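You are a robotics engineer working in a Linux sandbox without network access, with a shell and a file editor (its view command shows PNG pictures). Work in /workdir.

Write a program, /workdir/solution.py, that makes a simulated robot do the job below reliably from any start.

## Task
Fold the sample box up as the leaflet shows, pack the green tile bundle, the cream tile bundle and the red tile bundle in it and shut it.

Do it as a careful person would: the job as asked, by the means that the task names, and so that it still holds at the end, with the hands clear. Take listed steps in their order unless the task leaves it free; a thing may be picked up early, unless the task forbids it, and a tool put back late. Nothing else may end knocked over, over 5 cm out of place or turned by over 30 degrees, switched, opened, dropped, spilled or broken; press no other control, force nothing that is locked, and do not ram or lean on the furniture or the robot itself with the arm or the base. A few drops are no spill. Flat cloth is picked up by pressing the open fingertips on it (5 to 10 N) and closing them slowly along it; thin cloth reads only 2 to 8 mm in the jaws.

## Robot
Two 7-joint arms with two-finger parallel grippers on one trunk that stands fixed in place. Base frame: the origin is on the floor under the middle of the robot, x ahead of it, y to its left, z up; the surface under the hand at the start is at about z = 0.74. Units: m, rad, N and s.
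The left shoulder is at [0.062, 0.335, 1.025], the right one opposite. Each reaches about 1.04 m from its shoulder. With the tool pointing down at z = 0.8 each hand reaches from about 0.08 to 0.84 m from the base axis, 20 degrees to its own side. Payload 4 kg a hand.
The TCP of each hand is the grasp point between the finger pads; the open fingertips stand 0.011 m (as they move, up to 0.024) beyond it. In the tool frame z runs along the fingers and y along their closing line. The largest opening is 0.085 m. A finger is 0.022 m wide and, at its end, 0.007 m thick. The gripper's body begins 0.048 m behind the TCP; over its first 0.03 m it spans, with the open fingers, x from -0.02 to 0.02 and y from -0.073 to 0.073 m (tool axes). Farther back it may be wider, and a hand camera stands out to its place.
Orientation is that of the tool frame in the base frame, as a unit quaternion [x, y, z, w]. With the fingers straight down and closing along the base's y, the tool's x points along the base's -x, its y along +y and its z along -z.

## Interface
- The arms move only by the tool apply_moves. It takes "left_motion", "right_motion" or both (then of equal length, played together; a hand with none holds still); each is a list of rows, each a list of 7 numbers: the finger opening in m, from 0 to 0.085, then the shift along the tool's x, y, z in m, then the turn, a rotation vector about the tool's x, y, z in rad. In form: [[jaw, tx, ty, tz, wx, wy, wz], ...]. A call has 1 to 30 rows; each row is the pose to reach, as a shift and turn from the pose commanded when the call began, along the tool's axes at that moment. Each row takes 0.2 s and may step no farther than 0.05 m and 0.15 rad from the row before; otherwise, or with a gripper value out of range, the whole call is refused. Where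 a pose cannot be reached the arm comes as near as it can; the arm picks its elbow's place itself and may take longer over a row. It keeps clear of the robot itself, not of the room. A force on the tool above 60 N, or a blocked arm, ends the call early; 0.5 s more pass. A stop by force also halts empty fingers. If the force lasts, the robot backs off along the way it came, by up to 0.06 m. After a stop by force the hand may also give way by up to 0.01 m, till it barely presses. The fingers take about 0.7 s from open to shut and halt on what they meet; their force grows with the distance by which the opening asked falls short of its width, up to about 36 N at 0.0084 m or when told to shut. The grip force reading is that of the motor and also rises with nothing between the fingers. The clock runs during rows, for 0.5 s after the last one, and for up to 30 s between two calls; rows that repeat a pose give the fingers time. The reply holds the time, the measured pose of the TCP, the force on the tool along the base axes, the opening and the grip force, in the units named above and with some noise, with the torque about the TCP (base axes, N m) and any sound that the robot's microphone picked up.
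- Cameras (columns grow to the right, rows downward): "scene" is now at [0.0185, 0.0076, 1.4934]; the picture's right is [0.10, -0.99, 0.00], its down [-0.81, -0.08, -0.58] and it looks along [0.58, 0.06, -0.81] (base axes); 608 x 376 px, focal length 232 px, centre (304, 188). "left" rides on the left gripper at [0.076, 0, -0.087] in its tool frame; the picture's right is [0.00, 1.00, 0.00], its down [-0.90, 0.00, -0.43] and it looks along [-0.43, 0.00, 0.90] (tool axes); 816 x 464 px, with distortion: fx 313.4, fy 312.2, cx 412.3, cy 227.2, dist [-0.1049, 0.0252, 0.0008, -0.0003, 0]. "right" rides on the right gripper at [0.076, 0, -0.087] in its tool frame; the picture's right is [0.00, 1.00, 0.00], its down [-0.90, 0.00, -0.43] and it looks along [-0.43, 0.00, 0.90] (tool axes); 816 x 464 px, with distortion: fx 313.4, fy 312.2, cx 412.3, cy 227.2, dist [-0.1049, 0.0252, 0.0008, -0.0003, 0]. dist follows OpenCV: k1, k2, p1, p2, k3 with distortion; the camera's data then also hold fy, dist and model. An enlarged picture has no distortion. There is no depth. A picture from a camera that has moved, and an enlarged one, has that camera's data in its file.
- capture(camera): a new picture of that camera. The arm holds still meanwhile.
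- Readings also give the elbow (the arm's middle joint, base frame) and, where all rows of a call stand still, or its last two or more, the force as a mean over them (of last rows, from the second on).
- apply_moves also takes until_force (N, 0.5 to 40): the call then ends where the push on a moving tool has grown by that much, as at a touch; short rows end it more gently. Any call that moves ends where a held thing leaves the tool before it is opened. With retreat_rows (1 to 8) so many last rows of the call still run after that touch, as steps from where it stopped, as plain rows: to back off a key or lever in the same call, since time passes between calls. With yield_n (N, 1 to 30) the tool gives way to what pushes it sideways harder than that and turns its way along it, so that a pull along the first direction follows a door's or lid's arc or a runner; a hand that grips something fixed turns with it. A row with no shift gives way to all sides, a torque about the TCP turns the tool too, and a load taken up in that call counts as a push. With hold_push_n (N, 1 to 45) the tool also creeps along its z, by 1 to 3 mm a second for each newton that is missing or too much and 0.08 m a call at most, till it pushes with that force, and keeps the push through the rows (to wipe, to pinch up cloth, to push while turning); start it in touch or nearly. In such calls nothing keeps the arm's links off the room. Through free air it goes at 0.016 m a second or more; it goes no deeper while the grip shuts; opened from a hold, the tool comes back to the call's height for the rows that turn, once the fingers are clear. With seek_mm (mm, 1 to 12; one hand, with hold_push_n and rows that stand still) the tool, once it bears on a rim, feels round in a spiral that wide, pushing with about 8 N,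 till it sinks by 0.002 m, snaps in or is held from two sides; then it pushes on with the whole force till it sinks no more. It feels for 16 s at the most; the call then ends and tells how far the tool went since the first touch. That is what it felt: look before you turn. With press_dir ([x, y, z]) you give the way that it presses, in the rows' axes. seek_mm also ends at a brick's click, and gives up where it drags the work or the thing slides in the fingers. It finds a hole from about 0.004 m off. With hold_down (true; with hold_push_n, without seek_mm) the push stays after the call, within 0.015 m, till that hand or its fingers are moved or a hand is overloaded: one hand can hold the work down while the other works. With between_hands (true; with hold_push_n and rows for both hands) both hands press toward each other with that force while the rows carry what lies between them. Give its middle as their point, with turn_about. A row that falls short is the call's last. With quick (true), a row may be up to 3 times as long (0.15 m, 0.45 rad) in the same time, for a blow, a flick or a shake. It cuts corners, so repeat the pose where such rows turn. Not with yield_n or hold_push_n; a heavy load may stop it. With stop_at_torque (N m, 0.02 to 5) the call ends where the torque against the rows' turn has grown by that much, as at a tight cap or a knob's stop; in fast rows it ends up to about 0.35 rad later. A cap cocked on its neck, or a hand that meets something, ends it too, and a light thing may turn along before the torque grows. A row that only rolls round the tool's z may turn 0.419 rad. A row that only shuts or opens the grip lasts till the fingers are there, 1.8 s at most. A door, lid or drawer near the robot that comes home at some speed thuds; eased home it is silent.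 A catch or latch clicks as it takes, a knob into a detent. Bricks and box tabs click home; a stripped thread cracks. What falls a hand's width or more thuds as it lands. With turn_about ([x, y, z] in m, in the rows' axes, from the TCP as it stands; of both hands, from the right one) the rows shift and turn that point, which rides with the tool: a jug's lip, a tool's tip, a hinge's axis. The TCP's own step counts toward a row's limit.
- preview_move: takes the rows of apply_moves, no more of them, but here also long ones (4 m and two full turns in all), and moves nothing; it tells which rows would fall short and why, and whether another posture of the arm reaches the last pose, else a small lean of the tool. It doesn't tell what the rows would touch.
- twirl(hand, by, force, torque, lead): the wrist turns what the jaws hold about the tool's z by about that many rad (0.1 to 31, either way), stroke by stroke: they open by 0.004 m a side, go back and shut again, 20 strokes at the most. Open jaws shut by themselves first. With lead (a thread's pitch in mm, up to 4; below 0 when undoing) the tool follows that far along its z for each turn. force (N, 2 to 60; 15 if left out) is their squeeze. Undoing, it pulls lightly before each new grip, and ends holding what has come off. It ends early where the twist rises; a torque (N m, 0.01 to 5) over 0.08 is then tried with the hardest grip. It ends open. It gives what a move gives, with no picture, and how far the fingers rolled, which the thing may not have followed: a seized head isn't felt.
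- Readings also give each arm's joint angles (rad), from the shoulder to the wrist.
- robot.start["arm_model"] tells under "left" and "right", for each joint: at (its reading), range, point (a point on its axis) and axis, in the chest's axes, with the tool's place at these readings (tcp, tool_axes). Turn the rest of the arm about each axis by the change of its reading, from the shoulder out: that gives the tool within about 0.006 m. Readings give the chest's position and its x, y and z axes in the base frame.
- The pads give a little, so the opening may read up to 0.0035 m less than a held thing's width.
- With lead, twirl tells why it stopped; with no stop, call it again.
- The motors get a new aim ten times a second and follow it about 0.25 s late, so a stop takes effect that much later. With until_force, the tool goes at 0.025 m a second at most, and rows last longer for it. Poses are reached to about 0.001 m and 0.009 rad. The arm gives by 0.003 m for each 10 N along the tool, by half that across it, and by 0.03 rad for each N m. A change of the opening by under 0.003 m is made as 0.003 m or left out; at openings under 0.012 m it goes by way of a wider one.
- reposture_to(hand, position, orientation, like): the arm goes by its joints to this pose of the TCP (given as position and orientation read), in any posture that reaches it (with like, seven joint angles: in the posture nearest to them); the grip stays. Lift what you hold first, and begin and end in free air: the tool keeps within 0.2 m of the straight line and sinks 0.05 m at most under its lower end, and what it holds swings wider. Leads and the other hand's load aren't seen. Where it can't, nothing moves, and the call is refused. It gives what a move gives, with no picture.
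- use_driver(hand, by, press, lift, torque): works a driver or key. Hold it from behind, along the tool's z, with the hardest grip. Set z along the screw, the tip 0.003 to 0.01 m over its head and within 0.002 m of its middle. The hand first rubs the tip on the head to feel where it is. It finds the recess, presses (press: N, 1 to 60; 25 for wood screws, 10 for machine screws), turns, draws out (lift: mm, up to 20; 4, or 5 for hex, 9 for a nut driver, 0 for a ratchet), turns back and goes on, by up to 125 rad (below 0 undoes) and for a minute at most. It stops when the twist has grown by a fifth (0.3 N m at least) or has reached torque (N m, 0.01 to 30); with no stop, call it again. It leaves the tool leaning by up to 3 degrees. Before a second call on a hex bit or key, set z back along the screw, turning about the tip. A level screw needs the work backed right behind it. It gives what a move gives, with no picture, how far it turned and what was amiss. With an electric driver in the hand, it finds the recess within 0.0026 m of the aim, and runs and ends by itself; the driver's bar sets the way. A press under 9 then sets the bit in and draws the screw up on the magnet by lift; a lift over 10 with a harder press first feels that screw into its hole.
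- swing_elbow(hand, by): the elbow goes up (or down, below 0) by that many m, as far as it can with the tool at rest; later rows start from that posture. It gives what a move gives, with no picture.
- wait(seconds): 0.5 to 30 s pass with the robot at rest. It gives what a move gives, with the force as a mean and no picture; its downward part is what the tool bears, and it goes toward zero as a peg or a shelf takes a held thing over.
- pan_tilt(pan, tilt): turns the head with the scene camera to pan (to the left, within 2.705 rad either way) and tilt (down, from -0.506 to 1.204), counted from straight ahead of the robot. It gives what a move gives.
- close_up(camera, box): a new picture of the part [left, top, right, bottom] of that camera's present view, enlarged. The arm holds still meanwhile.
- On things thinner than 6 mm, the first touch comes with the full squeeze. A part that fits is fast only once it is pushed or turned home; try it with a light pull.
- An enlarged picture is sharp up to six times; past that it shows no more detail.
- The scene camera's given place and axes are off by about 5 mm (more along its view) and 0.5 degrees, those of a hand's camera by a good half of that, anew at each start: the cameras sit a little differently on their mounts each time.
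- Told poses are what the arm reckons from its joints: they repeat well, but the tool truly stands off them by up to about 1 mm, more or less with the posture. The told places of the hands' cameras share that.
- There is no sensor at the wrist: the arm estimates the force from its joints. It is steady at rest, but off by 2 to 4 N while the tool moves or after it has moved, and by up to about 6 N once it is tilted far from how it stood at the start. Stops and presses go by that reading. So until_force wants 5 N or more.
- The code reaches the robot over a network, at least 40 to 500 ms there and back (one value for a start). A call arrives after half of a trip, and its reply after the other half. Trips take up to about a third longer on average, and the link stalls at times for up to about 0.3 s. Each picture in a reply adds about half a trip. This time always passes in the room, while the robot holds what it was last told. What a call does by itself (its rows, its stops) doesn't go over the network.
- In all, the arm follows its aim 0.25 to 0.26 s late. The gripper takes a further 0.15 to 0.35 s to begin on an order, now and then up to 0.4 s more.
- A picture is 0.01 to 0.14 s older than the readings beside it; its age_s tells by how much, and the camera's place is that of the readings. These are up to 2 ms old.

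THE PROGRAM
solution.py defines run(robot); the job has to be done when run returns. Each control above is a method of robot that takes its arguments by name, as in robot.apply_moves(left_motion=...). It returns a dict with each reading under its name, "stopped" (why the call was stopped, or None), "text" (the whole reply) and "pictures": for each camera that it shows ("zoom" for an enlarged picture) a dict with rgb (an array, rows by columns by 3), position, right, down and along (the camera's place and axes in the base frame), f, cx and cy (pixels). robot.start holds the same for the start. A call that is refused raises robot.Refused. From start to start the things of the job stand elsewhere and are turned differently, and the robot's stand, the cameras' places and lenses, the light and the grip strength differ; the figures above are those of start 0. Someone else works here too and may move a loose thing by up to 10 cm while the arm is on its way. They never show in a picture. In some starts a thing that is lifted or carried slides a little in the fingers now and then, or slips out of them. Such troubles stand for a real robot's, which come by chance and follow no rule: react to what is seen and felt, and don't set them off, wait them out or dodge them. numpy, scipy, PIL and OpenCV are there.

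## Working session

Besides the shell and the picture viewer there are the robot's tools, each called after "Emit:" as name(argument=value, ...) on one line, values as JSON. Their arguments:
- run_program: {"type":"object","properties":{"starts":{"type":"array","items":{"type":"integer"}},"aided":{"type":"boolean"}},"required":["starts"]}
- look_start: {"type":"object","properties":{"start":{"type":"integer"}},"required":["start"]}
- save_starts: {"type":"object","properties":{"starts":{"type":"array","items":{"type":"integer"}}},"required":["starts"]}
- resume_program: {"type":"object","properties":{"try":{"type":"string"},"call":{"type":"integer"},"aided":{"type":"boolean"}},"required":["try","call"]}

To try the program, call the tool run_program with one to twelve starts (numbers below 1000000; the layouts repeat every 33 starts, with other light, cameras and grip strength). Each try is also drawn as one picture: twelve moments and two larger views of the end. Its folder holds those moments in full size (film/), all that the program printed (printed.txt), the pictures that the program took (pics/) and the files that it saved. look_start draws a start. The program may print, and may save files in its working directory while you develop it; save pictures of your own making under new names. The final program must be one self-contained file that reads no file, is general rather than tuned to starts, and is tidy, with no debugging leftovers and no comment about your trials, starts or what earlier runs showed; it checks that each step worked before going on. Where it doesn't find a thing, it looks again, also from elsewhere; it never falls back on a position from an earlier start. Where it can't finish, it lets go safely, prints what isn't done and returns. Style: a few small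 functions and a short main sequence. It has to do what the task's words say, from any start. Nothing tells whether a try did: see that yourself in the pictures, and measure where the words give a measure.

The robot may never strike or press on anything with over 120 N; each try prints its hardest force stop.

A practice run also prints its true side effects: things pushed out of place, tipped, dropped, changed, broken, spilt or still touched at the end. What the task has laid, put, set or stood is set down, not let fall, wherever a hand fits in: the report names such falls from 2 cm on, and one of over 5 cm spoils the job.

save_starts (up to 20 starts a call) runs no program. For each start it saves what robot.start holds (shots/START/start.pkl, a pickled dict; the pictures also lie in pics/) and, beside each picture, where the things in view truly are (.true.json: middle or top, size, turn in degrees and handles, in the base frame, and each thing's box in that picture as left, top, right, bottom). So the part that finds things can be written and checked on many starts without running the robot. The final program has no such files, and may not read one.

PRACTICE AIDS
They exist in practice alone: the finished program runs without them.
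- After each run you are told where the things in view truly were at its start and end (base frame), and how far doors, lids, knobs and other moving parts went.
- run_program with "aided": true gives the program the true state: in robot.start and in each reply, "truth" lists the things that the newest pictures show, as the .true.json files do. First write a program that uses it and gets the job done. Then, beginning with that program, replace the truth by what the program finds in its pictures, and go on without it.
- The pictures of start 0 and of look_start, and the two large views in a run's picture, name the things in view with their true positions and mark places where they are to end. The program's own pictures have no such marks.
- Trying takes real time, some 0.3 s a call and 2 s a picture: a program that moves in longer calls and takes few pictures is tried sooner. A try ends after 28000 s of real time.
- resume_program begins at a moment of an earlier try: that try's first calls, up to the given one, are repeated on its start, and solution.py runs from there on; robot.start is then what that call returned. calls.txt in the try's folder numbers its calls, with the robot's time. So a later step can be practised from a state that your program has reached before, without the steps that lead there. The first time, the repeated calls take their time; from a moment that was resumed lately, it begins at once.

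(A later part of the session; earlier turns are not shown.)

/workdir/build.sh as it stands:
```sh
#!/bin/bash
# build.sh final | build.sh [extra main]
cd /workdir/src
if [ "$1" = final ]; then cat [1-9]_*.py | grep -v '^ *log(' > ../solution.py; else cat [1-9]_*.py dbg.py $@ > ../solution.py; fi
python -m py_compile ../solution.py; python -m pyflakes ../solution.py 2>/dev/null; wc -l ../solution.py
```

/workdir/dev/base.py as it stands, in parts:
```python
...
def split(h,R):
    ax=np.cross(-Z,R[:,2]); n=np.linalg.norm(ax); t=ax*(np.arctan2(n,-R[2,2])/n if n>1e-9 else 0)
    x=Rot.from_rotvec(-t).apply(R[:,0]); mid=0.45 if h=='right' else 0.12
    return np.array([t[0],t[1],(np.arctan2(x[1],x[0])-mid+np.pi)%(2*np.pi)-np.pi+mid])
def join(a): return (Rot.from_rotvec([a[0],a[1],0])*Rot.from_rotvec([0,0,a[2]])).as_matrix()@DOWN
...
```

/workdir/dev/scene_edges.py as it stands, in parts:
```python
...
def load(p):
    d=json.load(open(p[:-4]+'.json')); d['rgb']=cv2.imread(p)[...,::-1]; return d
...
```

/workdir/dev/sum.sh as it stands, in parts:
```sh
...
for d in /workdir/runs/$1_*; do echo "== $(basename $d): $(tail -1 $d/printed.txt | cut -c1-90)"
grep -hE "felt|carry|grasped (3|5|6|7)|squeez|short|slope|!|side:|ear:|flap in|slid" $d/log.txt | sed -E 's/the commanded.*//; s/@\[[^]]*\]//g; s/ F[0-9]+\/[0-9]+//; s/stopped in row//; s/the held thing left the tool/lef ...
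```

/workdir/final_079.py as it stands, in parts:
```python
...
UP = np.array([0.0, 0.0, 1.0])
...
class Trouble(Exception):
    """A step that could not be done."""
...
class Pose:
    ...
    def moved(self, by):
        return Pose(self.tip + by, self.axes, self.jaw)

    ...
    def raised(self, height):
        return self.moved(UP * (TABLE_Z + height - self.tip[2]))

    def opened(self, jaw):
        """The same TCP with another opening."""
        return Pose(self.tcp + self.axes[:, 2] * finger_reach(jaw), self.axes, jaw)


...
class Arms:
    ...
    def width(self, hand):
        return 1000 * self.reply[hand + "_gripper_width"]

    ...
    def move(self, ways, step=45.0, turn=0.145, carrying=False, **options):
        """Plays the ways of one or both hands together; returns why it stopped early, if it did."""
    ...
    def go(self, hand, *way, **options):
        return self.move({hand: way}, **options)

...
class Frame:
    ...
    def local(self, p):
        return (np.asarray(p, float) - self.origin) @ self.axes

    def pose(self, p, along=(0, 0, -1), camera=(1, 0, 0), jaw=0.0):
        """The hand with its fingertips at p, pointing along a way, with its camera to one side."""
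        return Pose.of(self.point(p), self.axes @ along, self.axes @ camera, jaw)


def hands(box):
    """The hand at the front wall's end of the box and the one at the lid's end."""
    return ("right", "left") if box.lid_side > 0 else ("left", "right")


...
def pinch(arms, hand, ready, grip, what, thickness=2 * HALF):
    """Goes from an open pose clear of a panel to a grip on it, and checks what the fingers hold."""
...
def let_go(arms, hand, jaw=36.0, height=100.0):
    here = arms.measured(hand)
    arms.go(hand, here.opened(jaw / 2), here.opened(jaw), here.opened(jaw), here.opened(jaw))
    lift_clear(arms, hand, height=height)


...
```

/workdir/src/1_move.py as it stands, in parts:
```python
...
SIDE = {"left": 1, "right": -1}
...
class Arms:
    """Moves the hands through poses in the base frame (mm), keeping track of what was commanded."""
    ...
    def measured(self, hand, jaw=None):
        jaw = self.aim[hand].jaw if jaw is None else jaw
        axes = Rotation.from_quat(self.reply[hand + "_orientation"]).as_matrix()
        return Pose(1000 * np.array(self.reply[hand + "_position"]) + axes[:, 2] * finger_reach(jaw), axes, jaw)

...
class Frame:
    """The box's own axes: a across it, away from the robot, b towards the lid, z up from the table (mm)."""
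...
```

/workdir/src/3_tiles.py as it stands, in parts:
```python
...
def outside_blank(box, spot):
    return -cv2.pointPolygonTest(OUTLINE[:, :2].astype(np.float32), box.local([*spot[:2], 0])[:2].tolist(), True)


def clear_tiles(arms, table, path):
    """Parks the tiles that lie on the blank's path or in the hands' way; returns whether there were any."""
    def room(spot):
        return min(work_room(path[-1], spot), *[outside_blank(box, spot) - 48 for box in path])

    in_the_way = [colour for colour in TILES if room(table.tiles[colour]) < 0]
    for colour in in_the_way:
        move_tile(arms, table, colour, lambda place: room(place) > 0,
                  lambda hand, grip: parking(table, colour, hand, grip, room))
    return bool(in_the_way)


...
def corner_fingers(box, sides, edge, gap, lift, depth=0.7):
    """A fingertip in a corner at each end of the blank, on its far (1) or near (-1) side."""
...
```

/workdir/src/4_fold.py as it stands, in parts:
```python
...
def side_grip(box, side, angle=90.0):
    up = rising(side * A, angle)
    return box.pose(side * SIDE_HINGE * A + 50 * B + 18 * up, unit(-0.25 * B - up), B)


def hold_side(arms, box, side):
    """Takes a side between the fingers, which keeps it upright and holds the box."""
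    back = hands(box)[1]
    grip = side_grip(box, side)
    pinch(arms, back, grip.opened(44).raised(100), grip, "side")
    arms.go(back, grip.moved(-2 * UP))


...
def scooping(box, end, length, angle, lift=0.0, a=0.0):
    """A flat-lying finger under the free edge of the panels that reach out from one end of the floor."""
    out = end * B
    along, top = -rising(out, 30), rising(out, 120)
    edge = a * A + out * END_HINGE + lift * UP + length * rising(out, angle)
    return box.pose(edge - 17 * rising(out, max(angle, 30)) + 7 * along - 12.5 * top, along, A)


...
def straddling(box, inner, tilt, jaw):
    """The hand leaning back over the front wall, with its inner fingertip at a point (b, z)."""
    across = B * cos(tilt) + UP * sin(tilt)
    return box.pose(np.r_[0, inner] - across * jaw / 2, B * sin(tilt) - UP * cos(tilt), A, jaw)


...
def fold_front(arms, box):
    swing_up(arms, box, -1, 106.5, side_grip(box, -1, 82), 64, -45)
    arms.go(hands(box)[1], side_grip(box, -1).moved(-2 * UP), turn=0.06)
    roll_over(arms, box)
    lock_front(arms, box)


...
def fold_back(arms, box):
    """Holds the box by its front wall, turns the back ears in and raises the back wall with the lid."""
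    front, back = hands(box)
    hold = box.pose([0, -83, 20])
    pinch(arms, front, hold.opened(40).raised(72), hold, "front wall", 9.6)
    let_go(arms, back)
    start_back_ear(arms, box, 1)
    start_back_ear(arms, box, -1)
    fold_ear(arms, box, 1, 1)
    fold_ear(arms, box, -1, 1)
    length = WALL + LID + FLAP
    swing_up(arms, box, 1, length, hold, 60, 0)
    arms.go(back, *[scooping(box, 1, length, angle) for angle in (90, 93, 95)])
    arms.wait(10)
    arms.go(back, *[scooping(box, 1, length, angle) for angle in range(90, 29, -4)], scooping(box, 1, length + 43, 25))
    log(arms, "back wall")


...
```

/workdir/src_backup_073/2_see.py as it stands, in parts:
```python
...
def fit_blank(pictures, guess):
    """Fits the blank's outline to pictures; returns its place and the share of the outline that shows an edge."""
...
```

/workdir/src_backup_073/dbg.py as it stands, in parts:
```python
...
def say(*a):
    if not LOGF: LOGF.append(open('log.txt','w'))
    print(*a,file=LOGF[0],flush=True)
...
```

View /workdir/dev/m223.png

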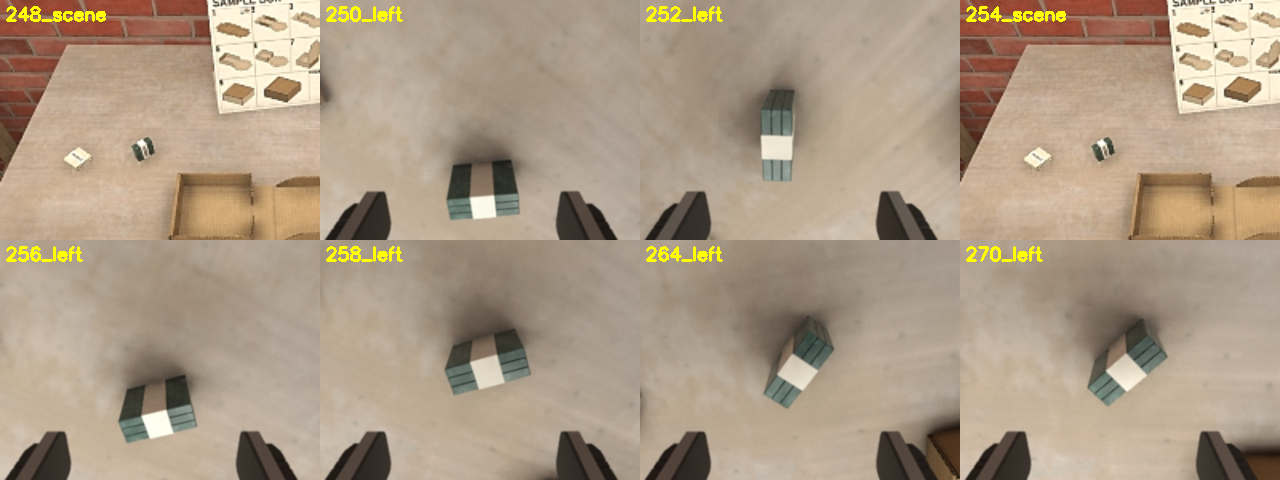

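```bash
cd /workdir && sed -n 88,222p src/4_fold.py
```

```text
    pinch(arms, back, grip.opened(44).raised(100), grip, "side")
    arms.go(back, grip.moved(-2 * UP))


def fold_ear(arms, box, side, end):
    """Pushes an ear at the front (-1) or back (1) round past its place."""
    hand = hands(box)[end > 0]
    out, ahead = side * A, end * B

    def pushing(angle, away=0.0):
        along = ahead * cos(angle) - out * sin(angle)
        normal = out * cos(angle) + ahead * sin(angle)
        half = 11 * abs(normal @ A) + 10 * abs(normal @ B) + HALF
        hinge = out * SIDE_HINGE + ahead * EAR_HINGE
        return box.pose(hinge + 38 * along + (half + away) * normal + 18 * UP, unit(-0.35 * ahead - UP), A)

    arms.go(hand, pushing(-35, 8).raised(100), pushing(-35, 8))
    arms.go(hand, *map(pushing, np.linspace(-25, 150, 17)))
    arms.wait(10)
    strain = np.linalg.norm(np.subtract(arms.reply["left_force"], arms.reply["right_force"])[:2])
    log(arms, f"ear over {strain:.0f}")
    arms.go(hand, *map(pushing, range(135, 79, -15)), pushing(70, 6))
    lift_clear(arms, hand, height=100)
    log(arms, "ear")
    if strain > 18:
        raise Trouble("an ear is caught and does not turn in")


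def fold_front_ears(arms, box):
    """Turns both front ears in; the near side stays held."""
    hold_side(arms, box, 1)
    fold_ear(arms, box, 1, -1)
    let_go(arms, hands(box)[1])
    hold_side(arms, box, -1)
    fold_ear(arms, box, -1, -1)


def scooping(box, end, length, angle, lift=0.0, a=0.0):
    """A flat-lying finger under the free edge of the panels that reach out from one end of the floor."""
    out = end * B
    along, top = -rising(out, 30), rising(out, 120)
    edge = a * A + out * END_HINGE + lift * UP + length * rising(out, angle)
    return box.pose(edge - 17 * rising(out, max(angle, 30)) + 7 * along - 12.5 * top, along, A)


def swing_up(arms, box, end, length, held, height, a):
    """One hand lifts the box till the other gets under an end of it, sets it down, and the other swings that end up."""
    hand, holder = hands(box)[::-1] if end > 0 else hands(box)
    arms.go(holder, held, held.moved(height * UP), step=8)
    log(arms, "lifted")
    under = scooping(box, end, length, 0, 44, a)
    ready = under.moved(box.axes @ (45 * end * B))
    arms.go(hand, ready.raised(110), ready)
    arms.go(hand, under, step=10)
    lifts = np.linspace(44, -2, 11)
    angles = np.degrees(np.arcsin((44 - lifts) / length))
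    arms.move({holder: [held.moved(np.interp(lift, [-2, 44], [-2, height]) * UP) for lift in lifts],
               hand: [scooping(box, end, length, angle, lift, a) for angle, lift in zip(angles, lifts)]})
    log(arms, "lowered")
    arms.go(hand, *[scooping(box, end, length, angle, 0, a * min(1, (86 - angle) / 40))
                    for angle in np.linspace(angles[-1], 86, 24)])
    log(arms, "raised")


def straddling(box, inner, tilt, jaw):
    """The hand leaning back over the front wall, with its inner fingertip at a point (b, z)."""
    across = B * cos(tilt) + UP * sin(tilt)
    return box.pose(np.r_[0, inner] - across * jaw / 2, B * sin(tilt) - UP * cos(tilt), A, jaw)


def roll_over(arms, box):
    """One finger backs the front wall while the other rolls the inner wall over the ears and down."""
    front = hands(box)[0]
    arms.go(front, *[straddling(box, (-89 + 34 * sin(a), 54 + 23 * cos(a)), 58 - a / 6, min(47, 15 + 0.7 * a))
                     for a in range(0, 91, 15)], step=4)
    log(arms, "top")
    for droop in range(10, 61, 10):
        reach = np.interp(droop, [20, 60], [26, 42])
        inner = (np.array([0, -79.6, 52.5]) + reach * rising(B, -droop) + HALF * rising(B, 90 - droop))[1:]
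        tilt = np.interp(droop, [0, 60], [42, 0])
        arms.go(front, straddling(box, inner, tilt, (inner[0] + 87.9) / cos(tilt)), step=4)
    log(arms, "drooped")


def lock_front(arms, box):
    """Rocks the inner wall up against the front wall and presses its tabs into their slots, till they click."""
    front = hands(box)[0]
    for jaw, z, tilt in ((30, 7, 0), (26, 7, 0), (22, 7.5, 1), (18, 8.5, 3), (14, 9.5, 5), (11, 10, 7)):
        arms.go(front, straddling(box, (jaw - 87.9, z), tilt, jaw), step=4)
    for _ in range(6):
        for tilt in (8, 0):
            arms.go(front, *[straddling(box, (-82.9, 9), tilt, 0)] * 4)
        log(arms, f"squeezed {arms.width(front):.1f}")
        if arms.width(front) < 11:
            break
    else:
        raise Trouble("the inner wall does not come up against the front wall")
    let_go(arms, front, 40, 72)
    log(arms, "free")
    press(arms, front, box, (0, -82, WALL + 2 * HALF), depth=13)
    log(arms, "pressed")
    release(arms, front, 72)
    if not arms.clicks:
        raise Trouble("the front wall's tabs have not clicked into their slots")


def fold_front(arms, box):
    swing_up(arms, box, -1, 106.5, side_grip(box, -1, 82), 64, -45)
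    arms.go(hands(box)[1], side_grip(box, -1).moved(-2 * UP), turn=0.06)
    roll_over(arms, box)
    lock_front(arms, box)


def start_back_ear(arms, box, side):
    """One finger holds the back wall flat while the other brings an ear in over that wall's edge."""
    back = hands(box)[1]
    out = side * A

    def closing(jaw):
        return box.pose(33 * out + 125 * B + HALF * UP + jaw / 2 * rising(out, 12), rising(out, -78), B, jaw)

    ready = closing(OPEN).moved(12 * UP)
    arms.go(back, *[ready.raised(100)] * 3, ready)
    arms.go(back, closing(OPEN), *map(closing, range(81, 18, -4)), step=4)
    arms.wait(3)
    log(arms, "ear started")
    let_go(arms, back, 70)
    log(arms, "ear left")


def fold_back(arms, box):
    """Holds the box by its front wall, turns the back ears in and raises the back wall with the lid."""
    front, back = hands(box)
    hold = box.pose([0, -83, 20])
    pinch(arms, front, hold.opened(40).raised(72), hold, "front wall", 9.6)
```

```bash
cd /workdir && ls runs/080_start223/film runs/080_start185/film | tr '\n' ' '; python - <<'E'
import cv2,numpy as np,glob
fs=['runs/080_start223/pics/'+n+'.png' for n in ('036_scene',)]+sorted(glob.glob('runs/080_start223/film/*.png'))[2:9]
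hs=[f for f in sorted(glob.glob('runs/080_start223/pics/*left.png')) if 36<int(f.split('/')[-1][:3])<100]
ims=[]
for f in fs:
    im=cv2.imread(f); s=im.shape[1]/608
    im=cv2.resize(im[int(80*s):int(260*s),int(150*s):int(390*s)],(320,240),interpolation=cv2.INTER_CUBIC); cv2.putText(im,f.split('/')[-1][:-4],(5,20),0,0.6,(0,255,255),2); ims.append(im)
for f in hs[:4]:
    im=cv2.resize(cv2.imread(f),(320,240)); cv2.putText(im,f.split('/')[-1][:-4],(5,20),0,0.6,(0,255,255),2); ims.append(im)
while len(ims)%4: ims.append(ims[0]*0)
cv2.imwrite('dev/m223.png',np.vstack([np.hstack(ims[i:i+4]) for i in range(0,len(ims),4)]))
E
```

```text
runs/080_start185/film: 00_0s.png 01_13s.png 02_31s.png 03_46s.png 04_67s.png 05_82s.png 06_99s.png 07_121s.png 08_150s.png 09_193s.png 10_227s.png 11_262s.png  runs/080_start223/film: 00_0s.png 01_20s.png 02_52s.png 03_78s.png 04_106s.png 05_148s.png 06_211s.png 07_271s.png 08_344s.png 09_439s.png 10_561s.png 11_653s.png 
```

View /workdir/dev/m223.png

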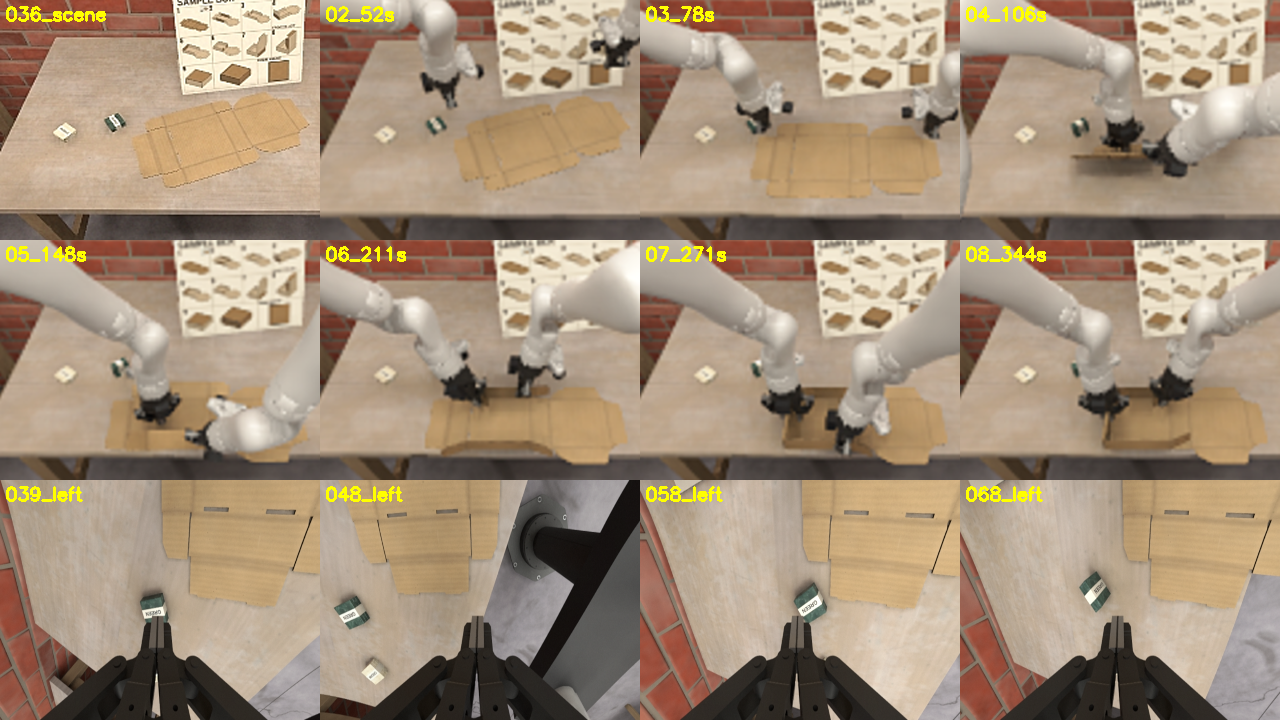

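```bash
cd /workdir && grep -H -E "^[0-9]+ lowered" runs/0[4-7]*/log.txt | sed -E 's/runs\///; s/\/log.txt//' | awk '{f="-"; for(i=1;i<=NF;i++) if($i ~ /^F[0-9]+\/[0-9]+$/) f=$i; printf "%s %s; ", $1, f}' | sed -E 's/_start/:/g' | fold -w 220; echo; sed -n 70,90p src/4_fold.py; cat > /tmp/c223.py <<'E'
import sys,json,cv2,numpy as np
sys.path.insert(0,'/workdir'); import final_079 as S
def pic(n):
    j=json.load(open(f'/workdir/runs/080_start223/pics/{n}.json')); j['rgb']=cv2.imread(f'/workdir/runs/080_start223/pics/{n}.png')[...,::-1].copy(); return j
for a,b,g in (('048_left','049_right',(530,70,-np.pi/2)),('058_left','059_right',(540,70,-np.pi/2)),('068_left','069_right',(471,70,-np.pi/2))):
    try:
        box,share=S.fit_blank([pic(a),pic(b)],S.Frame(*g)); t=np.array([670.,279])
        f=S.corner_fingers(box,(1,1),380,15,0)['left'].tip
        print(a,box.place.round(2),round(share,2),'outside',round(S.outside_blank(box,t)),'finger',f.round(),'dist',np.linalg.norm(f[:2]-t).round())
    except Exception as e: print(a,repr(e))
E
python /tmp/c223.py; cat > solution.py <<'E'
def run(robot):
    print("\n".join(l for l in robot.start["text"].split("\n") if l.startswith(("right_", "stop")) and "joint" not in l))
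    for t in robot.start.get("truth", []):
        if t["name"] == "sample box" or "side" in t["name"]:
            print(t["name"], t["centre"], t.get("tilt"), t.get("now"))
E
```

```text
040:0:205 F1/9; 040:0:297 -; 040:1:258 -; 040:1:357 -; 040:12:241 -; 040:12:340 -; 040:16:257 F5/7; 040:16:353 -; 040:5:271 -; 040:5:376 -; 041:10:247 -; 041:10:340 -; 041:11:254 -; 041:11:345 -; 041:13:252 -; 041:13:349
 -; 041:3:271 -; 041:3:375 -; 041:4:243 -; 041:4:342 -; 041:6:235 -; 041:6:327 -; 041:8:301 -; 041:8:410 -; 041:9:284 -; 041:9:394 -; 043:14:305 -; 043:14:416 -; 043:15:304 -; 043:15:406 -; 043:17:264 -; 043:17:366 F8/2;
 043:18:217 -; 043:19:258 -; 043:19:366 F8/2; 043:5:272 F8/1; 043:5:379 -; 044:18:220 -; 044:18:319 -; 044:33:212 F4/8; 044:33:314 -; 044:34:279 -; 044:34:379 -; 044:35:260 F9/5; 044:35:366 -; 044:40:239 -; 044:40:336 -;
 044:45:254 -; 044:45:350 -; 044:49:255 F4/8; 044:49:359 -; 044:51:222 -; 044:51:321 -; 047:33:211 -; 047:33:311 F5/7; 047:37:237 -; 047:37:336 F8/3; 047:38:247 -; 047:38:345 -; 047:39:270 F3/7; 047:39:376 F5/8; 047:41:2
56 -; 047:41:354 -; 047:48:276 -; 047:48:378 -; 047:50:271 -; 047:50:374 -; 047:52:249 -; 047:52:355 F11/2; 052:57:272 F7/3; 052:68:277 -; 052:68:380 -; 053:57:395 -; 054:21:234 F4/7; 054:21:362 -; 054:23:243 -; 054:23:3
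68 F22/2; 054:33:222 -; 054:33:349 -; 054:35:246 -; 054:35:382 -; 054:57:237 -; 054:57:360 -; 054:68:232 -; 054:68:366 -; 056:26:240 -; 056:26:372 -; 056:30:217 -; 056:30:341 -; 056:31:258 -; 056:31:380 -; 057:2:237 -; 0
57:2:368 -; 057:21:228 F6/7; 057:21:356 -; 061:30:219 -; 061:30:340 -; 061:64:238 -; 061:64:361 -; 062:2:224 -; 062:2:354 -; 062:30:220 -; 062:30:345 -; 062:64:246 -; 062:64:370 -; 063:0:197 -; 063:0:321 -; 063:17:274 F4
/8; 063:17:409 -; 063:2:246 -; 063:2:372 -; 063:26:241 -; 063:26:368 -; 063:64:245 F4/7; 063:64:371 -; 067:31:244 -; 067:31:367 -; 067:35:242 -; 067:35:377 -; 067:48:270 -; 067:48:400 -; 067:72:284 F3/7; 067:72:424 -; 07
8:146:272 -; 078:146:400 F5/9; 078:2:247 -; 078:2:375 -; 078:33:211 F4/54; 078:33:344 -; 078:64:242 -; 078:64:364 -; 
    box = start_far_side(arms, box)
    press(arms, front, box, (0, -50, 2 * HALF), camera=unit(A - 0.5 * B))
    box = fold_side(arms, box, -1)
    fold_side(arms, box, 1)
    release(arms, front, 110)
    arms.go(front, box.pose([0, -160, 110]))
    return box


def side_grip(box, side, angle=90.0):
    up = rising(side * A, angle)
    return box.pose(side * SIDE_HINGE * A + 50 * B + 18 * up, unit(-0.25 * B - up), B)


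def hold_side(arms, box, side):
    """Takes a side between the fingers, which keeps it upright and holds the box."""
    back = hands(box)[1]
    grip = side_grip(box, side)
    pinch(arms, back, grip.opened(44).raised(100), grip, "side")
    arms.go(back, grip.moved(-2 * UP))

048_left [ 5.6571e+02 -4.6000e-01 -1.2400e+00] 0.92 outside 112 finger [607. 191. 741.] dist 108.0
058_left [557.12  71.38  -1.58] 0.97 outside 37 finger [659. 239. 741.] dist 42.0
068_left [468.25  71.65  -1.58] 1.0 outside 104 finger [571. 239. 741.] dist 107.0
```

Emit:
resume_program(try="080_start185", call=119, aided=true)

```text
start 185: the program crashed; ended at 251 s after 0 calls; force stops 0; side effects: none; picture: runs/081_start185/film.png
truly, at the start (base frame, m): sample box middle [0.596, -0.074, 0.741], turned 146.0 degrees; green tile bundle middle [0.669, 0.221, 0.749], turned 24.0 degrees; sample box inside top [0.595, -0.076, 0.743], turned 146.0 degrees; cream tile bundle middle [0.52, 0.178, 0.749], turned 11.0 degrees; red tile bundle middle [0.662, -0.466, 0.749], turned -61.0 degrees; sample box lid middle [0.474, -0.257, 0.741], turned to -0.0 degrees (shut 90.0, open 0.0); sample box lid flap middle [0.418, -0.342, 0.741], turned to 0.0 degrees (shut 90.0, open 0.0); sample box left lid wing middle [0.553, -0.313, 0.741], turned to 0.0 degrees (shut 90.0, open 0.0); sample box right lid wing middle [0.392, -0.206, 0.741], turned to 0.0 degrees (shut 90.0, open 0.0); sample box back wall middle [0.534, -0.168, 0.741], turned to -0.0 degrees (shut 90.0, open 0.0); sample box right front ear middle [0.569, 0.079, 0.741], turned to -0.0 degrees (shut 90.0, open 0.0); sample box left back ear middle [0.623, -0.227, 0.741], turned to 0.0 degrees (shut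 90.0, open 0.0); sample box right side middle [0.507, -0.015, 0.741], turned to 0.0 degrees (shut 90.0, open 0.0); sample box right back ear middle [0.445, -0.108, 0.741], turned to 0.0 degrees (shut 90.0, open 0.0); sample box front wall middle [0.658, 0.019, 0.741], turned to -0.0 degrees (shut 90.0, open 0.0); sample box wall top middle [0.674, 0.043, 0.741], turned to -0.0 degrees (shut 90.0, open 0.0)
truly, at the end (base frame, m): sample box middle [0.527, 0.07, 0.742], turned -180.0 degrees; green tile bundle middle [0.679, 0.291, 0.749], turned 24.0 degrees; sample box inside top [0.527, 0.068, 0.743], turned -180.0 degrees; cream tile bundle middle [0.65, 0.395, 0.749], turned 12.0 degrees; red tile bundle middle [0.662, -0.466, 0.749], turned -61.0 degrees; sample box inner wall middle [0.526, 0.24, 0.742], turned to 0.2 degrees (shut 90.0, open 0.0); sample box wall top middle [0.527, 0.211, 0.742], turned to -0.2 degrees (shut 90.0, open 0.0); sample box right side middle [0.439, 0.07, 0.767], turned to 76.7 degrees (shut 90.0, open 0.0); sample box right back ear middle [0.433, -0.041, 0.765], turned to -13.2 degrees (shut 90.0, open 0.0); sample box front wall middle [0.527, 0.182, 0.742], turned to 0.1 degrees (shut 90.0, open 0.0); sample box right front ear middle [0.468, 0.155, 0.773], turned to 86.1 degrees (shut 90.0, open 0.0); sample box back wall middle [0.527, -0.042, 0.742], turned to -0.1 degrees (shut 90.0, open 0.0); sample box left front ear middle [0.58, 0.155, 0.768], turned to 87.2 degrees (shut 90.0, open 0.0); sample box right lid wing middle [0.431, -0.153, 0.742], turned to 0.0 degrees (shut 90.0, open 0.0); sample box left side middle [0.61, 0.07, 0.767], turned to 87.3 degrees (shut 90.0, open 0.0); sample box left back ear middle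 [0.616, -0.041, 0.767], turned to -13.0 degrees (shut 90.0, open 0.0)
truly, parts that move: sample box lid turns from 90 (shut) to 0 (open) degrees: -0 at the start, -0.1 to -0 on the way, -0 at the end; sample box lid flap turns from 90 (shut) to 0 (open) degrees: 0 at the start, 0 to 0.3 on the way, 0.3 at the end; sample box left lid wing turns from 90 (shut) to 0 (open) degrees: 0 at the start, 0 to 1.3 on the way, 1.3 at the end; sample box right lid wing turns from 90 (shut) to 0 (open) degrees: 0 at the start, 0 to 0 on the way, 0 at the end; sample box back wall turns from 90 (shut) to 0 (open) degrees: -0 at the start, -0.1 to 13.3 on the way, -0.1 at the end; sample box right front ear turns from 90 (shut) to 0 (open) degrees: -0 at the start, -27.9 to 146.3 on the way, 86.1 at the end; sample box left back ear turns from 90 (shut) to 0 (open) degrees: 0 at the start, -27.9 to 0.2 on the way, -13 at the end; sample box right side turns from 90 (shut) to 0 (open) degrees: 0 at the start, 0 to 146.8 on the way, 76.7 at the end
right_position: [0.4308, 0.0142, 0.8448]
right_orientation: [0.706, -0.694, -0.038, -0.135]
right_force: [0.6, 0.6, -1.4]
right_moment: [0.03, -0.03, -0.04]
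right_gripper_width: 0.0
right_grip_force: 29.9
right_elbow: [0.2611, -0.224, 1.3791]
sample box [0.527, 0.07, 0.742] 0 None
Traceback (most recent call last):
  File "solution.py", line 5, in run
    print(t["name"], t["centre"], t.get("tilt"), t.get("now"))
                     ~^^^^^^^^^^
KeyError: 'centre'
```

```bash
cd /workdir && cp final_079.py solution.py && rm -rf src_backup_079 && cp -r src src_backup_079 && python - <<'E'
def sub(path, pairs):
    s=open(path).read()
    for a,b in pairs:
        assert s.count(a)==1, a
        s=s.replace(a,b)
    open(path,'w').write(s)
sub('src/3_tiles.py',[
("def clear_tiles(arms, table, path):",
'''def slide_room(box, spot):
    """How far a tile at a spot is outside the room that the blank and the fingers at its corners need."""
    a, b, _ = box.local([*spot[:2], 0])
    from_fingers = min(np.hypot(abs(a) - 101, b + 168), np.hypot(abs(a) - 96, b - 320))
    return min(outside_blank(box, spot) - 48, from_fingers - 80)


def clear_tiles(arms, table, path):'''),
("*[outside_blank(box, spot) - 48 for box in path]","*[slide_room(box, spot) for box in path]"),
])
s=open('src/4_fold.py').read()
old=s[s.index("def swing_up("):s.index("def straddling(")]
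new='''def get_under(arms, box, end, length, held, height, a):
    """One hand lifts the box till the other gets under an end of it, and sets it down; False if the box slips."""
    hand, holder = hands(box)[::-1] if end > 0 else hands(box)
    arms.go(holder, held, held.moved(height * UP), step=8)
    log(arms, f"lifted {arms.width(holder):.1f}")
    if arms.width(holder) > 1:
        under = scooping(box, end, length, 0, 44, a)
        ready = under.moved(box.axes @ (45 * end * B))
        arms.go(hand, ready.raised(110), ready)
        arms.go(hand, under, step=10)
        lifts = np.linspace(44, -2, 16)
        angles = np.degrees(np.arcsin((44 - lifts) / length))
        lowering = {holder: [held.moved(np.interp(lift, [-2, 44], [-2, height]) * UP) for lift in lifts],
                    hand: [scooping(box, end, length, angle, lift, a) for angle, lift in zip(angles, lifts)]}
        if not arms.move(lowering, until_force=20) and arms.width(holder) > 1:
            return True
        log(arms, f"slipped {arms.width(holder):.1f}")
        arms.go(hand, ready, step=10)
    let_go(arms, holder)
    return False


def swing_up(arms, box, end, length, held, height, a, take_hold):
    """Swings an end of the box up with one hand while the other holds the box; that one takes hold anew after a slip."""
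    for _ in range(4):
        if get_under(arms, box, end, length, held, height, a):
            break
        take_hold()
    else:
        raise Trouble("the box keeps slipping from the fingers")
    log(arms, "lowered")
    arms.go(hands(box)[end > 0], *[scooping(box, end, length, angle, 0, a * min(1, (86 - angle) / 40))
                                   for angle in np.linspace(np.degrees(np.arcsin(46 / length)), 86, 24)])
    log(arms, "raised")


'''
sub('src/4_fold.py',[(old,new),
("side_grip(box, -1, 82), 64, -45)","side_grip(box, -1, 82), 64, -45, lambda: hold_side(arms, box, -1))"),
('''    hold = box.pose([0, -83, 20])
    pinch(arms, front, hold.opened(40).raised(72), hold, "front wall", 9.6)
''','''    hold = box.pose([0, -83, 20])

    def take_hold():
        pinch(arms, front, hold.opened(40).raised(72), hold, "front wall", 9.6)

    take_hold()
'''),
("length, hold, 60, 0)","length, hold, 60, 0, take_hold)"),
])
E
sed -i 's/"""Swings an end of the box up with one hand while the other holds the box; that one takes hold anew after a slip."""/"""Swings an end of the box up with one hand; the other holds the box, and takes hold anew after a slip."""/' src/4_fold.py
grep -n -A16 "^def fold_back" src/4_fold.py; grep -n -A14 "^class Table" src/2_see.py; ls dev/*.py src/*.py | tr '\n' ' '; awk '$2>=196 && $2<=213' runs/078_start33/calls.txt | tr '\n' ';'; grep -E "^(19|20|21)[0-9] " runs/078_start33/log.txt | cut -c1-120; grep -n "^[0-9]* lifted" runs/0[67]*/log.txt | head -3 | cut -c1-150
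```

```text
235:def fold_back(arms, box):
236-    """Holds the box by its front wall, turns the back ears in and raises the back wall with the lid."""
237-    front, back = hands(box)
238-    hold = box.pose([0, -83, 20])
239-
240-    def take_hold():
241-        pinch(arms, front, hold.opened(40).raised(72), hold, "front wall", 9.6)
242-
243-    take_hold()
244-    let_go(arms, back)
245-    start_back_ear(arms, box, 1)
246-    start_back_ear(arms, box, -1)
247-    fold_ear(arms, box, 1, 1)
248-    fold_ear(arms, box, -1, 1)
249-    length = WALL + LID + FLAP
250-    swing_up(arms, box, 1, length, hold, 60, 0, take_hold)
251-    arms.go(back, *[scooping(box, 1, length, angle) for angle in (90, 93, 95)])
107:class TableMap:
108-    """The table top as a picture shows it, in colours counted from those of the bare wood."""
109-
110-    def __init__(self, picture, edge):
111-        self.picture = picture
112-        self.xs, self.ys = np.arange(edge - 60, max(1020, edge + 520), 4.0), np.arange(-680, 680, 4.0)
113-        tones = colours(picture, grid(self.xs, self.ys, TILE_HEIGHT))
114-        self.tones = np.nan_to_num(tones - np.nanmedian(tones[20:100, 40:-40], (0, 1)), nan=-2)
115-        light, warmth, redness = np.moveaxis(cv2.blur(self.tones, (3, 3)), -1, 0)
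116-        self.level = ((-0.3 < light) & (light < 0.17) & (warmth > -0.13) & (abs(redness - 0.05) < 0.15)).astype(float)
117-
118-    def is_flat(self, spot):
119-        """Whether there is nothing but wood or flat card round a spot."""
120-        return self.level[np.ix_(abs(self.xs - spot[0]) < 55, abs(self.ys - spot[1]) < 55)].mean() > 0.97
121-
--
173:class Table:
174-    """What has been seen of the table: its front edge, its free room and the tiles' places."""
175-
176-    def __init__(self, arms):
177-        self.arms, self.edges, self.map, self.tiles = arms, [], None, {}
178-        arms.robot.pan_tilt(pan=0.0, tilt=0.92)
179-
180-    @property
181-    def edge(self):
182-        return np.median(self.edges)
183-
184-    def note_edge(self, pictures):
185-        """Adds a sighting of the edge; later ones count only where they roughly agree with the first."""
186-        edge = table_edge(pictures)
187-        if edge and (not self.edges or abs(edge - self.edges[0]) < 30):
dev/after.py dev/base.py dev/chk.py dev/core.py dev/dbg.py dev/e1.py dev/e2.py dev/e3.py dev/e4.py dev/edges.py dev/ends.py dev/fake.py dev/fold.py dev/layouts.py dev/lid.py dev/m1.py dev/m2.py dev/m3.py dev/m4.py dev/m5.py dev/m6.py dev/scene_edges.py dev/see.py dev/slips.py dev/t1.py dev/t10.py dev/t2.py dev/t3.py dev/t4.py dev/t5.py dev/t6.py dev/t7.py dev/t8.py dev/t9.py dev/util.py dev/v.py src/1_move.py src/2_see.py src/3_tiles.py src/4_fold.py src/dbg.py src/x1.py src/x2.py src/x3.py src/x4.py src/x5.py src/x6.py 76 198.7 s wait;77 200.4 s apply_moves;78 201.5 s apply_moves;79 204.2 s apply_moves;80 206.7 s apply_moves;81 208.4 s apply_moves;82 211.3 s apply_moves;199 ear over 2: RFE=146
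202 ear: RFE=87
204 lifted: RS=70 @[423  69 -90  12]
211 lowered: FW=18 IW=6 RS=82 WT=7 @[426  69 -90   0] F4/54
217 raised: FW=87 IW=3 LFE=89 RFE=89 WT=4 F3/54
runs/061_start30/log.txt:29:212 lifted: RS=62 @[528  70 -90  20]
runs/061_start30/log.txt:47:333 lifted:
runs/061_start64/log.txt:34:232 lifted: RFE=85 RS=64 @[580  69 -90  18]
```

```bash
cd /workdir && cat > src/x7.py <<'E'


def run(robot):
    arms = Arms(robot)
    for hand in SIDE:
        arms.aim[hand] = arms.measured(hand, 0.0)
    tip = arms.aim["right"].tip
    box = Frame(tip[0] + 81.5, 70, -np.pi / 2)
    arms.aim["right"] = side_grip(box, -1).moved(-2 * UP)
    say("box", box.place, tip)
    try:
        fold_front(arms, box)
        fold_back(arms, box)
        print("front and back done")
    except Trouble as trouble:
        print("trouble", trouble)
E
./build.sh x7.py
```

```text
1338 ../solution.py
```

Emit:
resume_program(try="080_start185", call=118, aided=true)

```text
start 185: the program ran to its end; ended at 276 s after 14 calls; force stops 0; side effects: none; picture: runs/082_start185/film.png
truly, at the start (base frame, m): sample box middle [0.596, -0.074, 0.741], turned 146.0 degrees; green tile bundle middle [0.669, 0.221, 0.749], turned 24.0 degrees; sample box inside top [0.595, -0.076, 0.743], turned 146.0 degrees; cream tile bundle middle [0.52, 0.178, 0.749], turned 11.0 degrees; red tile bundle middle [0.662, -0.466, 0.749], turned -61.0 degrees; sample box lid middle [0.474, -0.257, 0.741], turned to -0.0 degrees (shut 90.0, open 0.0); sample box lid flap middle [0.418, -0.342, 0.741], turned to 0.0 degrees (shut 90.0, open 0.0); sample box left lid wing middle [0.553, -0.313, 0.741], turned to 0.0 degrees (shut 90.0, open 0.0); sample box right lid wing middle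 [0.392, -0.206, 0.741], turned to 0.0 degrees (shut 90.0, open 0.0); sample box back wall middle [0.534, -0.168, 0.741], turned to -0.0 degrees (shut 90.0, open 0.0); sample box right front ear middle [0.569, 0.079, 0.741], turned to -0.0 degrees (shut 90.0, open 0.0); sample box left back ear middle [0.623, -0.227, 0.741], turned to 0.0 degrees (shut 90.0, open 0.0); sample box right side middle [0.507, -0.015, 0.741], turned to 0.0 degrees (shut 90.0, open 0.0); sample box right back ear middle [0.445, -0.108, 0.741], turned to 0.0 degrees (shut 90.0, open 0.0); sample box front wall middle [0.658, 0.019, 0.741], turned to -0.0 degrees (shut 90.0, open 0.0); sample box wall top middle [0.674, 0.043, 0.741], turned to -0.0 degrees (shut 90.0, open 0.0)
truly, at the end (base frame, m): sample box middle [0.527, 0.07, 0.742], turned -180.0 degrees; green tile bundle middle [0.679, 0.291, 0.749], turned 24.0 degrees; sample box inside top [0.527, 0.068, 0.743], turned -180.0 degrees; cream tile bundle middle [0.65, 0.395, 0.749], turned 12.0 degrees; red tile bundle middle [0.662, -0.466, 0.749], turned -61.0 degrees; sample box inner wall middle [0.526, 0.24, 0.742], turned to 0.2 degrees (shut 90.0, open 0.0); sample box right side middle [0.439, 0.07, 0.767], turned to 76.7 degrees (shut 90.0, open 0.0); sample box right back ear middle [0.433, -0.041, 0.765], turned to -13.2 degrees (shut 90.0, open 0.0); sample box wall top middle [0.527, 0.211, 0.742], turned to -0.2 degrees (shut 90.0, open 0.0); sample box front wall middle [0.527, 0.182, 0.742], turned to 0.1 degrees (shut 90.0, open 0.0); sample box back wall middle [0.527, -0.042, 0.742], turned to -0.1 degrees (shut 90.0, open 0.0); sample box right front ear middle [0.468, 0.155, 0.773], turned to 86.1 degrees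 (shut 90.0, open 0.0); sample box left front ear middle [0.58, 0.155, 0.768], turned to 87.2 degrees (shut 90.0, open 0.0); sample box right lid wing middle [0.431, -0.153, 0.742], turned to 0.0 degrees (shut 90.0, open 0.0); sample box left side middle [0.61, 0.07, 0.767], turned to 87.3 degrees (shut 90.0, open 0.0); sample box left back ear middle [0.616, -0.041, 0.767], turned to -13.0 degrees (shut 90.0, open 0.0)
truly, parts that move: sample box lid turns from 90 (shut) to 0 (open) degrees: -0 at the start, -0.1 to -0 on the way, -0 at the end; sample box lid flap turns from 90 (shut) to 0 (open) degrees: 0 at the start, 0 to 0.3 on the way, 0.3 at the end; sample box left lid wing turns from 90 (shut) to 0 (open) degrees: 0 at the start, 0 to 1.3 on the way, 1.3 at the end; sample box right lid wing turns from 90 (shut) to 0 (open) degrees: 0 at the start, 0 to 0 on the way, 0 at the end; sample box back wall turns from 90 (shut) to 0 (open) degrees: -0 at the start, -0.1 to 13.3 on the way, -0.1 at the end; sample box right front ear turns from 90 (shut) to 0 (open) degrees: -0 at the start, -27.9 to 146.3 on the way, 86.1 at the end; sample box left back ear turns from 90 (shut) to 0 (open) degrees: 0 at the start, -27.9 to 0.2 on the way, -13 at the end; sample box right side turns from 90 (shut) to 0 (open) degrees: 0 at the start, 0 to 146.8 on the way, 76.7 at the end
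trouble the side is not between the fingers
```

Emit:
resume_program(try="078_start33", call=78, aided=true)

```text
start 33: the program ran to its end; ended at 383 s after 71 calls; force stops 0; side effects: sb box front is still touched; sb box inner is still touched; picture: runs/083_start33/film.png
truly, at the start (base frame, m): sample box middle [0.551, 0.044, 0.741], turned 148.0 degrees; green tile bundle middle [0.548, 0.461, 0.749], turned -99.0 degrees; sample box inside top [0.55, 0.042, 0.743], turned 148.0 degrees; cream tile bundle middle [0.664, 0.295, 0.749], turned 109.0 degrees; red tile bundle middle [0.703, -0.345, 0.749], turned -168.0 degrees; sample box right front ear middle [0.519, 0.196, 0.741], turned to -0.0 degrees (shut 90.0, open 0.0); sample box inner wall middle [0.64, 0.188, 0.741], turned to 0.0 degrees (shut 90.0, open 0.0); sample box wall top middle [0.625, 0.164, 0.741], turned to -0.0 degrees (shut 90.0, open 0.0); sample box lid middle [0.436, -0.143, 0.741], turned to 0.0 degrees (shut 90.0, open 0.0); sample box front wall middle [0.61, 0.139, 0.741], turned to -0.0 degrees (shut 90.0, open 0.0); sample box right lid wing middle [0.352, -0.095, 0.741], turned to 0.0 degrees (shut 90.0, open 0.0); sample box left lid wing middle [0.516, -0.196, 0.741], turned to 0.0 degrees (shut 90.0, open 0.0); sample box back wall middle [0.492, -0.052, 0.741], turned to -0.0 degrees (shut 90.0, open 0.0); sample box lid flap middle [0.382, -0.23, 0.741], turned to 0.0 degrees (shut 90.0, open 0.0); sample box right side middle [0.459, 0.1, 0.741], turned to -0.0 degrees (shut 90.0, open 0.0); sample box right back ear middle [0.401, 0.005, 0.741], turned to 0.0 degrees (shut 90.0, open 0.0)
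truly, at the end (base frame, m): sample box middle [0.422, 0.069, 0.742], turned 180.0 degrees; green tile bundle middle [0.548, 0.461, 0.749], turned -99.0 degrees; sample box inside top [0.422, 0.068, 0.743], turned 180.0 degrees; cream tile bundle middle [0.664, 0.295, 0.749], turned 109.0 degrees; red tile bundle middle [0.703, -0.345, 0.749], turned -168.0 degrees; sample box wall top middle [0.422, 0.152, 0.793], turned to 82.2 degrees (shut 90.0, open 0.0); sample box inner wall middle [0.422, 0.149, 0.768], turned to 98.4 degrees (shut 90.0, open 0.0); sample box front wall middle [0.422, 0.156, 0.767], turned to 89.9 degrees (shut 90.0, open 0.0); sample box left front ear middle [0.474, 0.153, 0.767], turned to 89.6 degrees (shut 90.0, open 0.0); sample box right front ear middle [0.37, 0.153, 0.767], turned to 89.6 degrees (shut 90.0, open 0.0); sample box lid flap middle [0.421, -0.236, 0.819], turned to 1.2 degrees (shut 90.0, open 0.0); sample box left side middle [0.503, 0.069, 0.767], turned to 89.5 degrees (shut 90.0, open 0.0); sample box right side middle [0.34, 0.07, 0.767], turned to 90.0 degrees (shut 90.0, open 0.0); sample box right back ear middle [0.368, -0.018, 0.767], turned to 82.5 degrees (shut 90.0, open 0.0); sample box lid middle [0.421, -0.143, 0.777], turned to 22.1 degrees (shut 90.0, open 0.0); sample box left back ear middle [0.475, -0.019, 0.767], turned to 80.7 degrees (shut 90.0, open 0.0)
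truly, parts that move: sample box right front ear turns from 90 (shut) to 0 (open) degrees: -0 at the start, -43.4 to 146.2 on the way, 89.6 at the end; sample box inner wall turns from 90 (shut) to 0 (open) degrees: 0 at the start, 0 to 107.9 on the way, 98.4 at the end; sample box wall top turns from 90 (shut) to 0 (open) degrees: -0 at the start, -0 to 98.4 on the way, 82.2 at the end; sample box lid turns from 90 (shut) to 0 (open) degrees: 0 at the start, -0.7 to 22.1 on the way, 22.1 at the end; sample box front wall turns from 90 (shut) to 0 (open) degrees: -0 at the start, -0 to 90.5 on the way, 89.9 at the end; sample box right lid wing turns from 90 (shut) to 0 (open) degrees: 0 at the start, 0 to 0.1 on the way, 0.1 at the end; sample box left lid wing turns from 90 (shut) to 0 (open) degrees: 0 at the start, 0 to 1.4 on the way, 1.1 at the end; sample box back wall turns from 90 (shut) to 0 (open) degrees: -0 at the start, -1.7 to 14.4 on the way, 1.9 at the end
front and back done
```

```bash
cd /workdir && for d in $(ls -d runs/* | tail -2); do echo "== $d"; cut -c1-170 $d/log.txt | grep -v -E "ear (over|started|left)|ear:|squeezed" ; done
```

```text
== runs/082_start185
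box [515.5  70.   -1.6] [434.   20.  821.7]
252 lifted 0.0: LBE=-13 LFE=87 LS=87 RBE=-13 RFE=86 RS=77 @[527  70 -90   0] green@[679 291 749] cream@[650 395 749] red@[ 662 -466  749]
   J 254 right [0.93, 0.22, 0.04, 2.0, 0.31, 0.48, -2.65] [421  20 887]
260 pinched side 0.0:
267 pinched side 0.0:
274 pinched side 0.0:
== runs/083_start33
box [422.   70.   -1.6] [340.5  20.6 757.9]
204 lifted 2.7: LFE=86 LS=89 RBE=-21 RFE=87 RS=70 @[423  69 -90  12] green@[548 461 749] cream@[664 295 749] red@[ 703 -345  749]
   ! 212 stopped in row 13 (right hand): the force on the tool changed by as much as was asked; the commanded pose now lies on the row's line, as far along as the tool go
212 slipped 2.7: FW=7 IW=7 LBE=-18 RS=82 WT=9 @[423  60 -91   0]
222 pinched side 2.7: FW=-0 IW=2 RS=90 WT=3 @[421  57 -91   0]
226 lifted 2.7: RS=64 @[417  57 -90  18]
   J 233 right [0.8, 0.6, -0.05, 2.17, -0.3, 0.11, -2.11] [338  19 755]
233 lowered: FW=13 IW=7 RS=82 WT=10 @[421  57 -91   0] F3/8
239 raised: FW=74 IW=5 LFE=88 WT=8 @[423  56 -91   0]
244 top: FW=90 IW=12 LFE=90 RFE=90 RS=90 WT=66 F8/6
253 drooped: IW=59 WT=98 @[421  59 -90   0]
267 free: IW=101 WT=78 @[420  59 -90   0]
   ~ 271 heard: click, click
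271 pressed: IW=98 WT=81 F15/6
279 pinched front wall 9.5: @[421  64 -89   0] F11/9
   J 332 right [0.31, 0.63, -0.46, 2.33, -0.05, 0.03, -0.62] [298 -30 758]
352 lifted 9.5: BW=-2
361 lowered: LID=5 F10/6
366 raised: BW=0 LID=21 F10/6
383 back wall: F9/3
```

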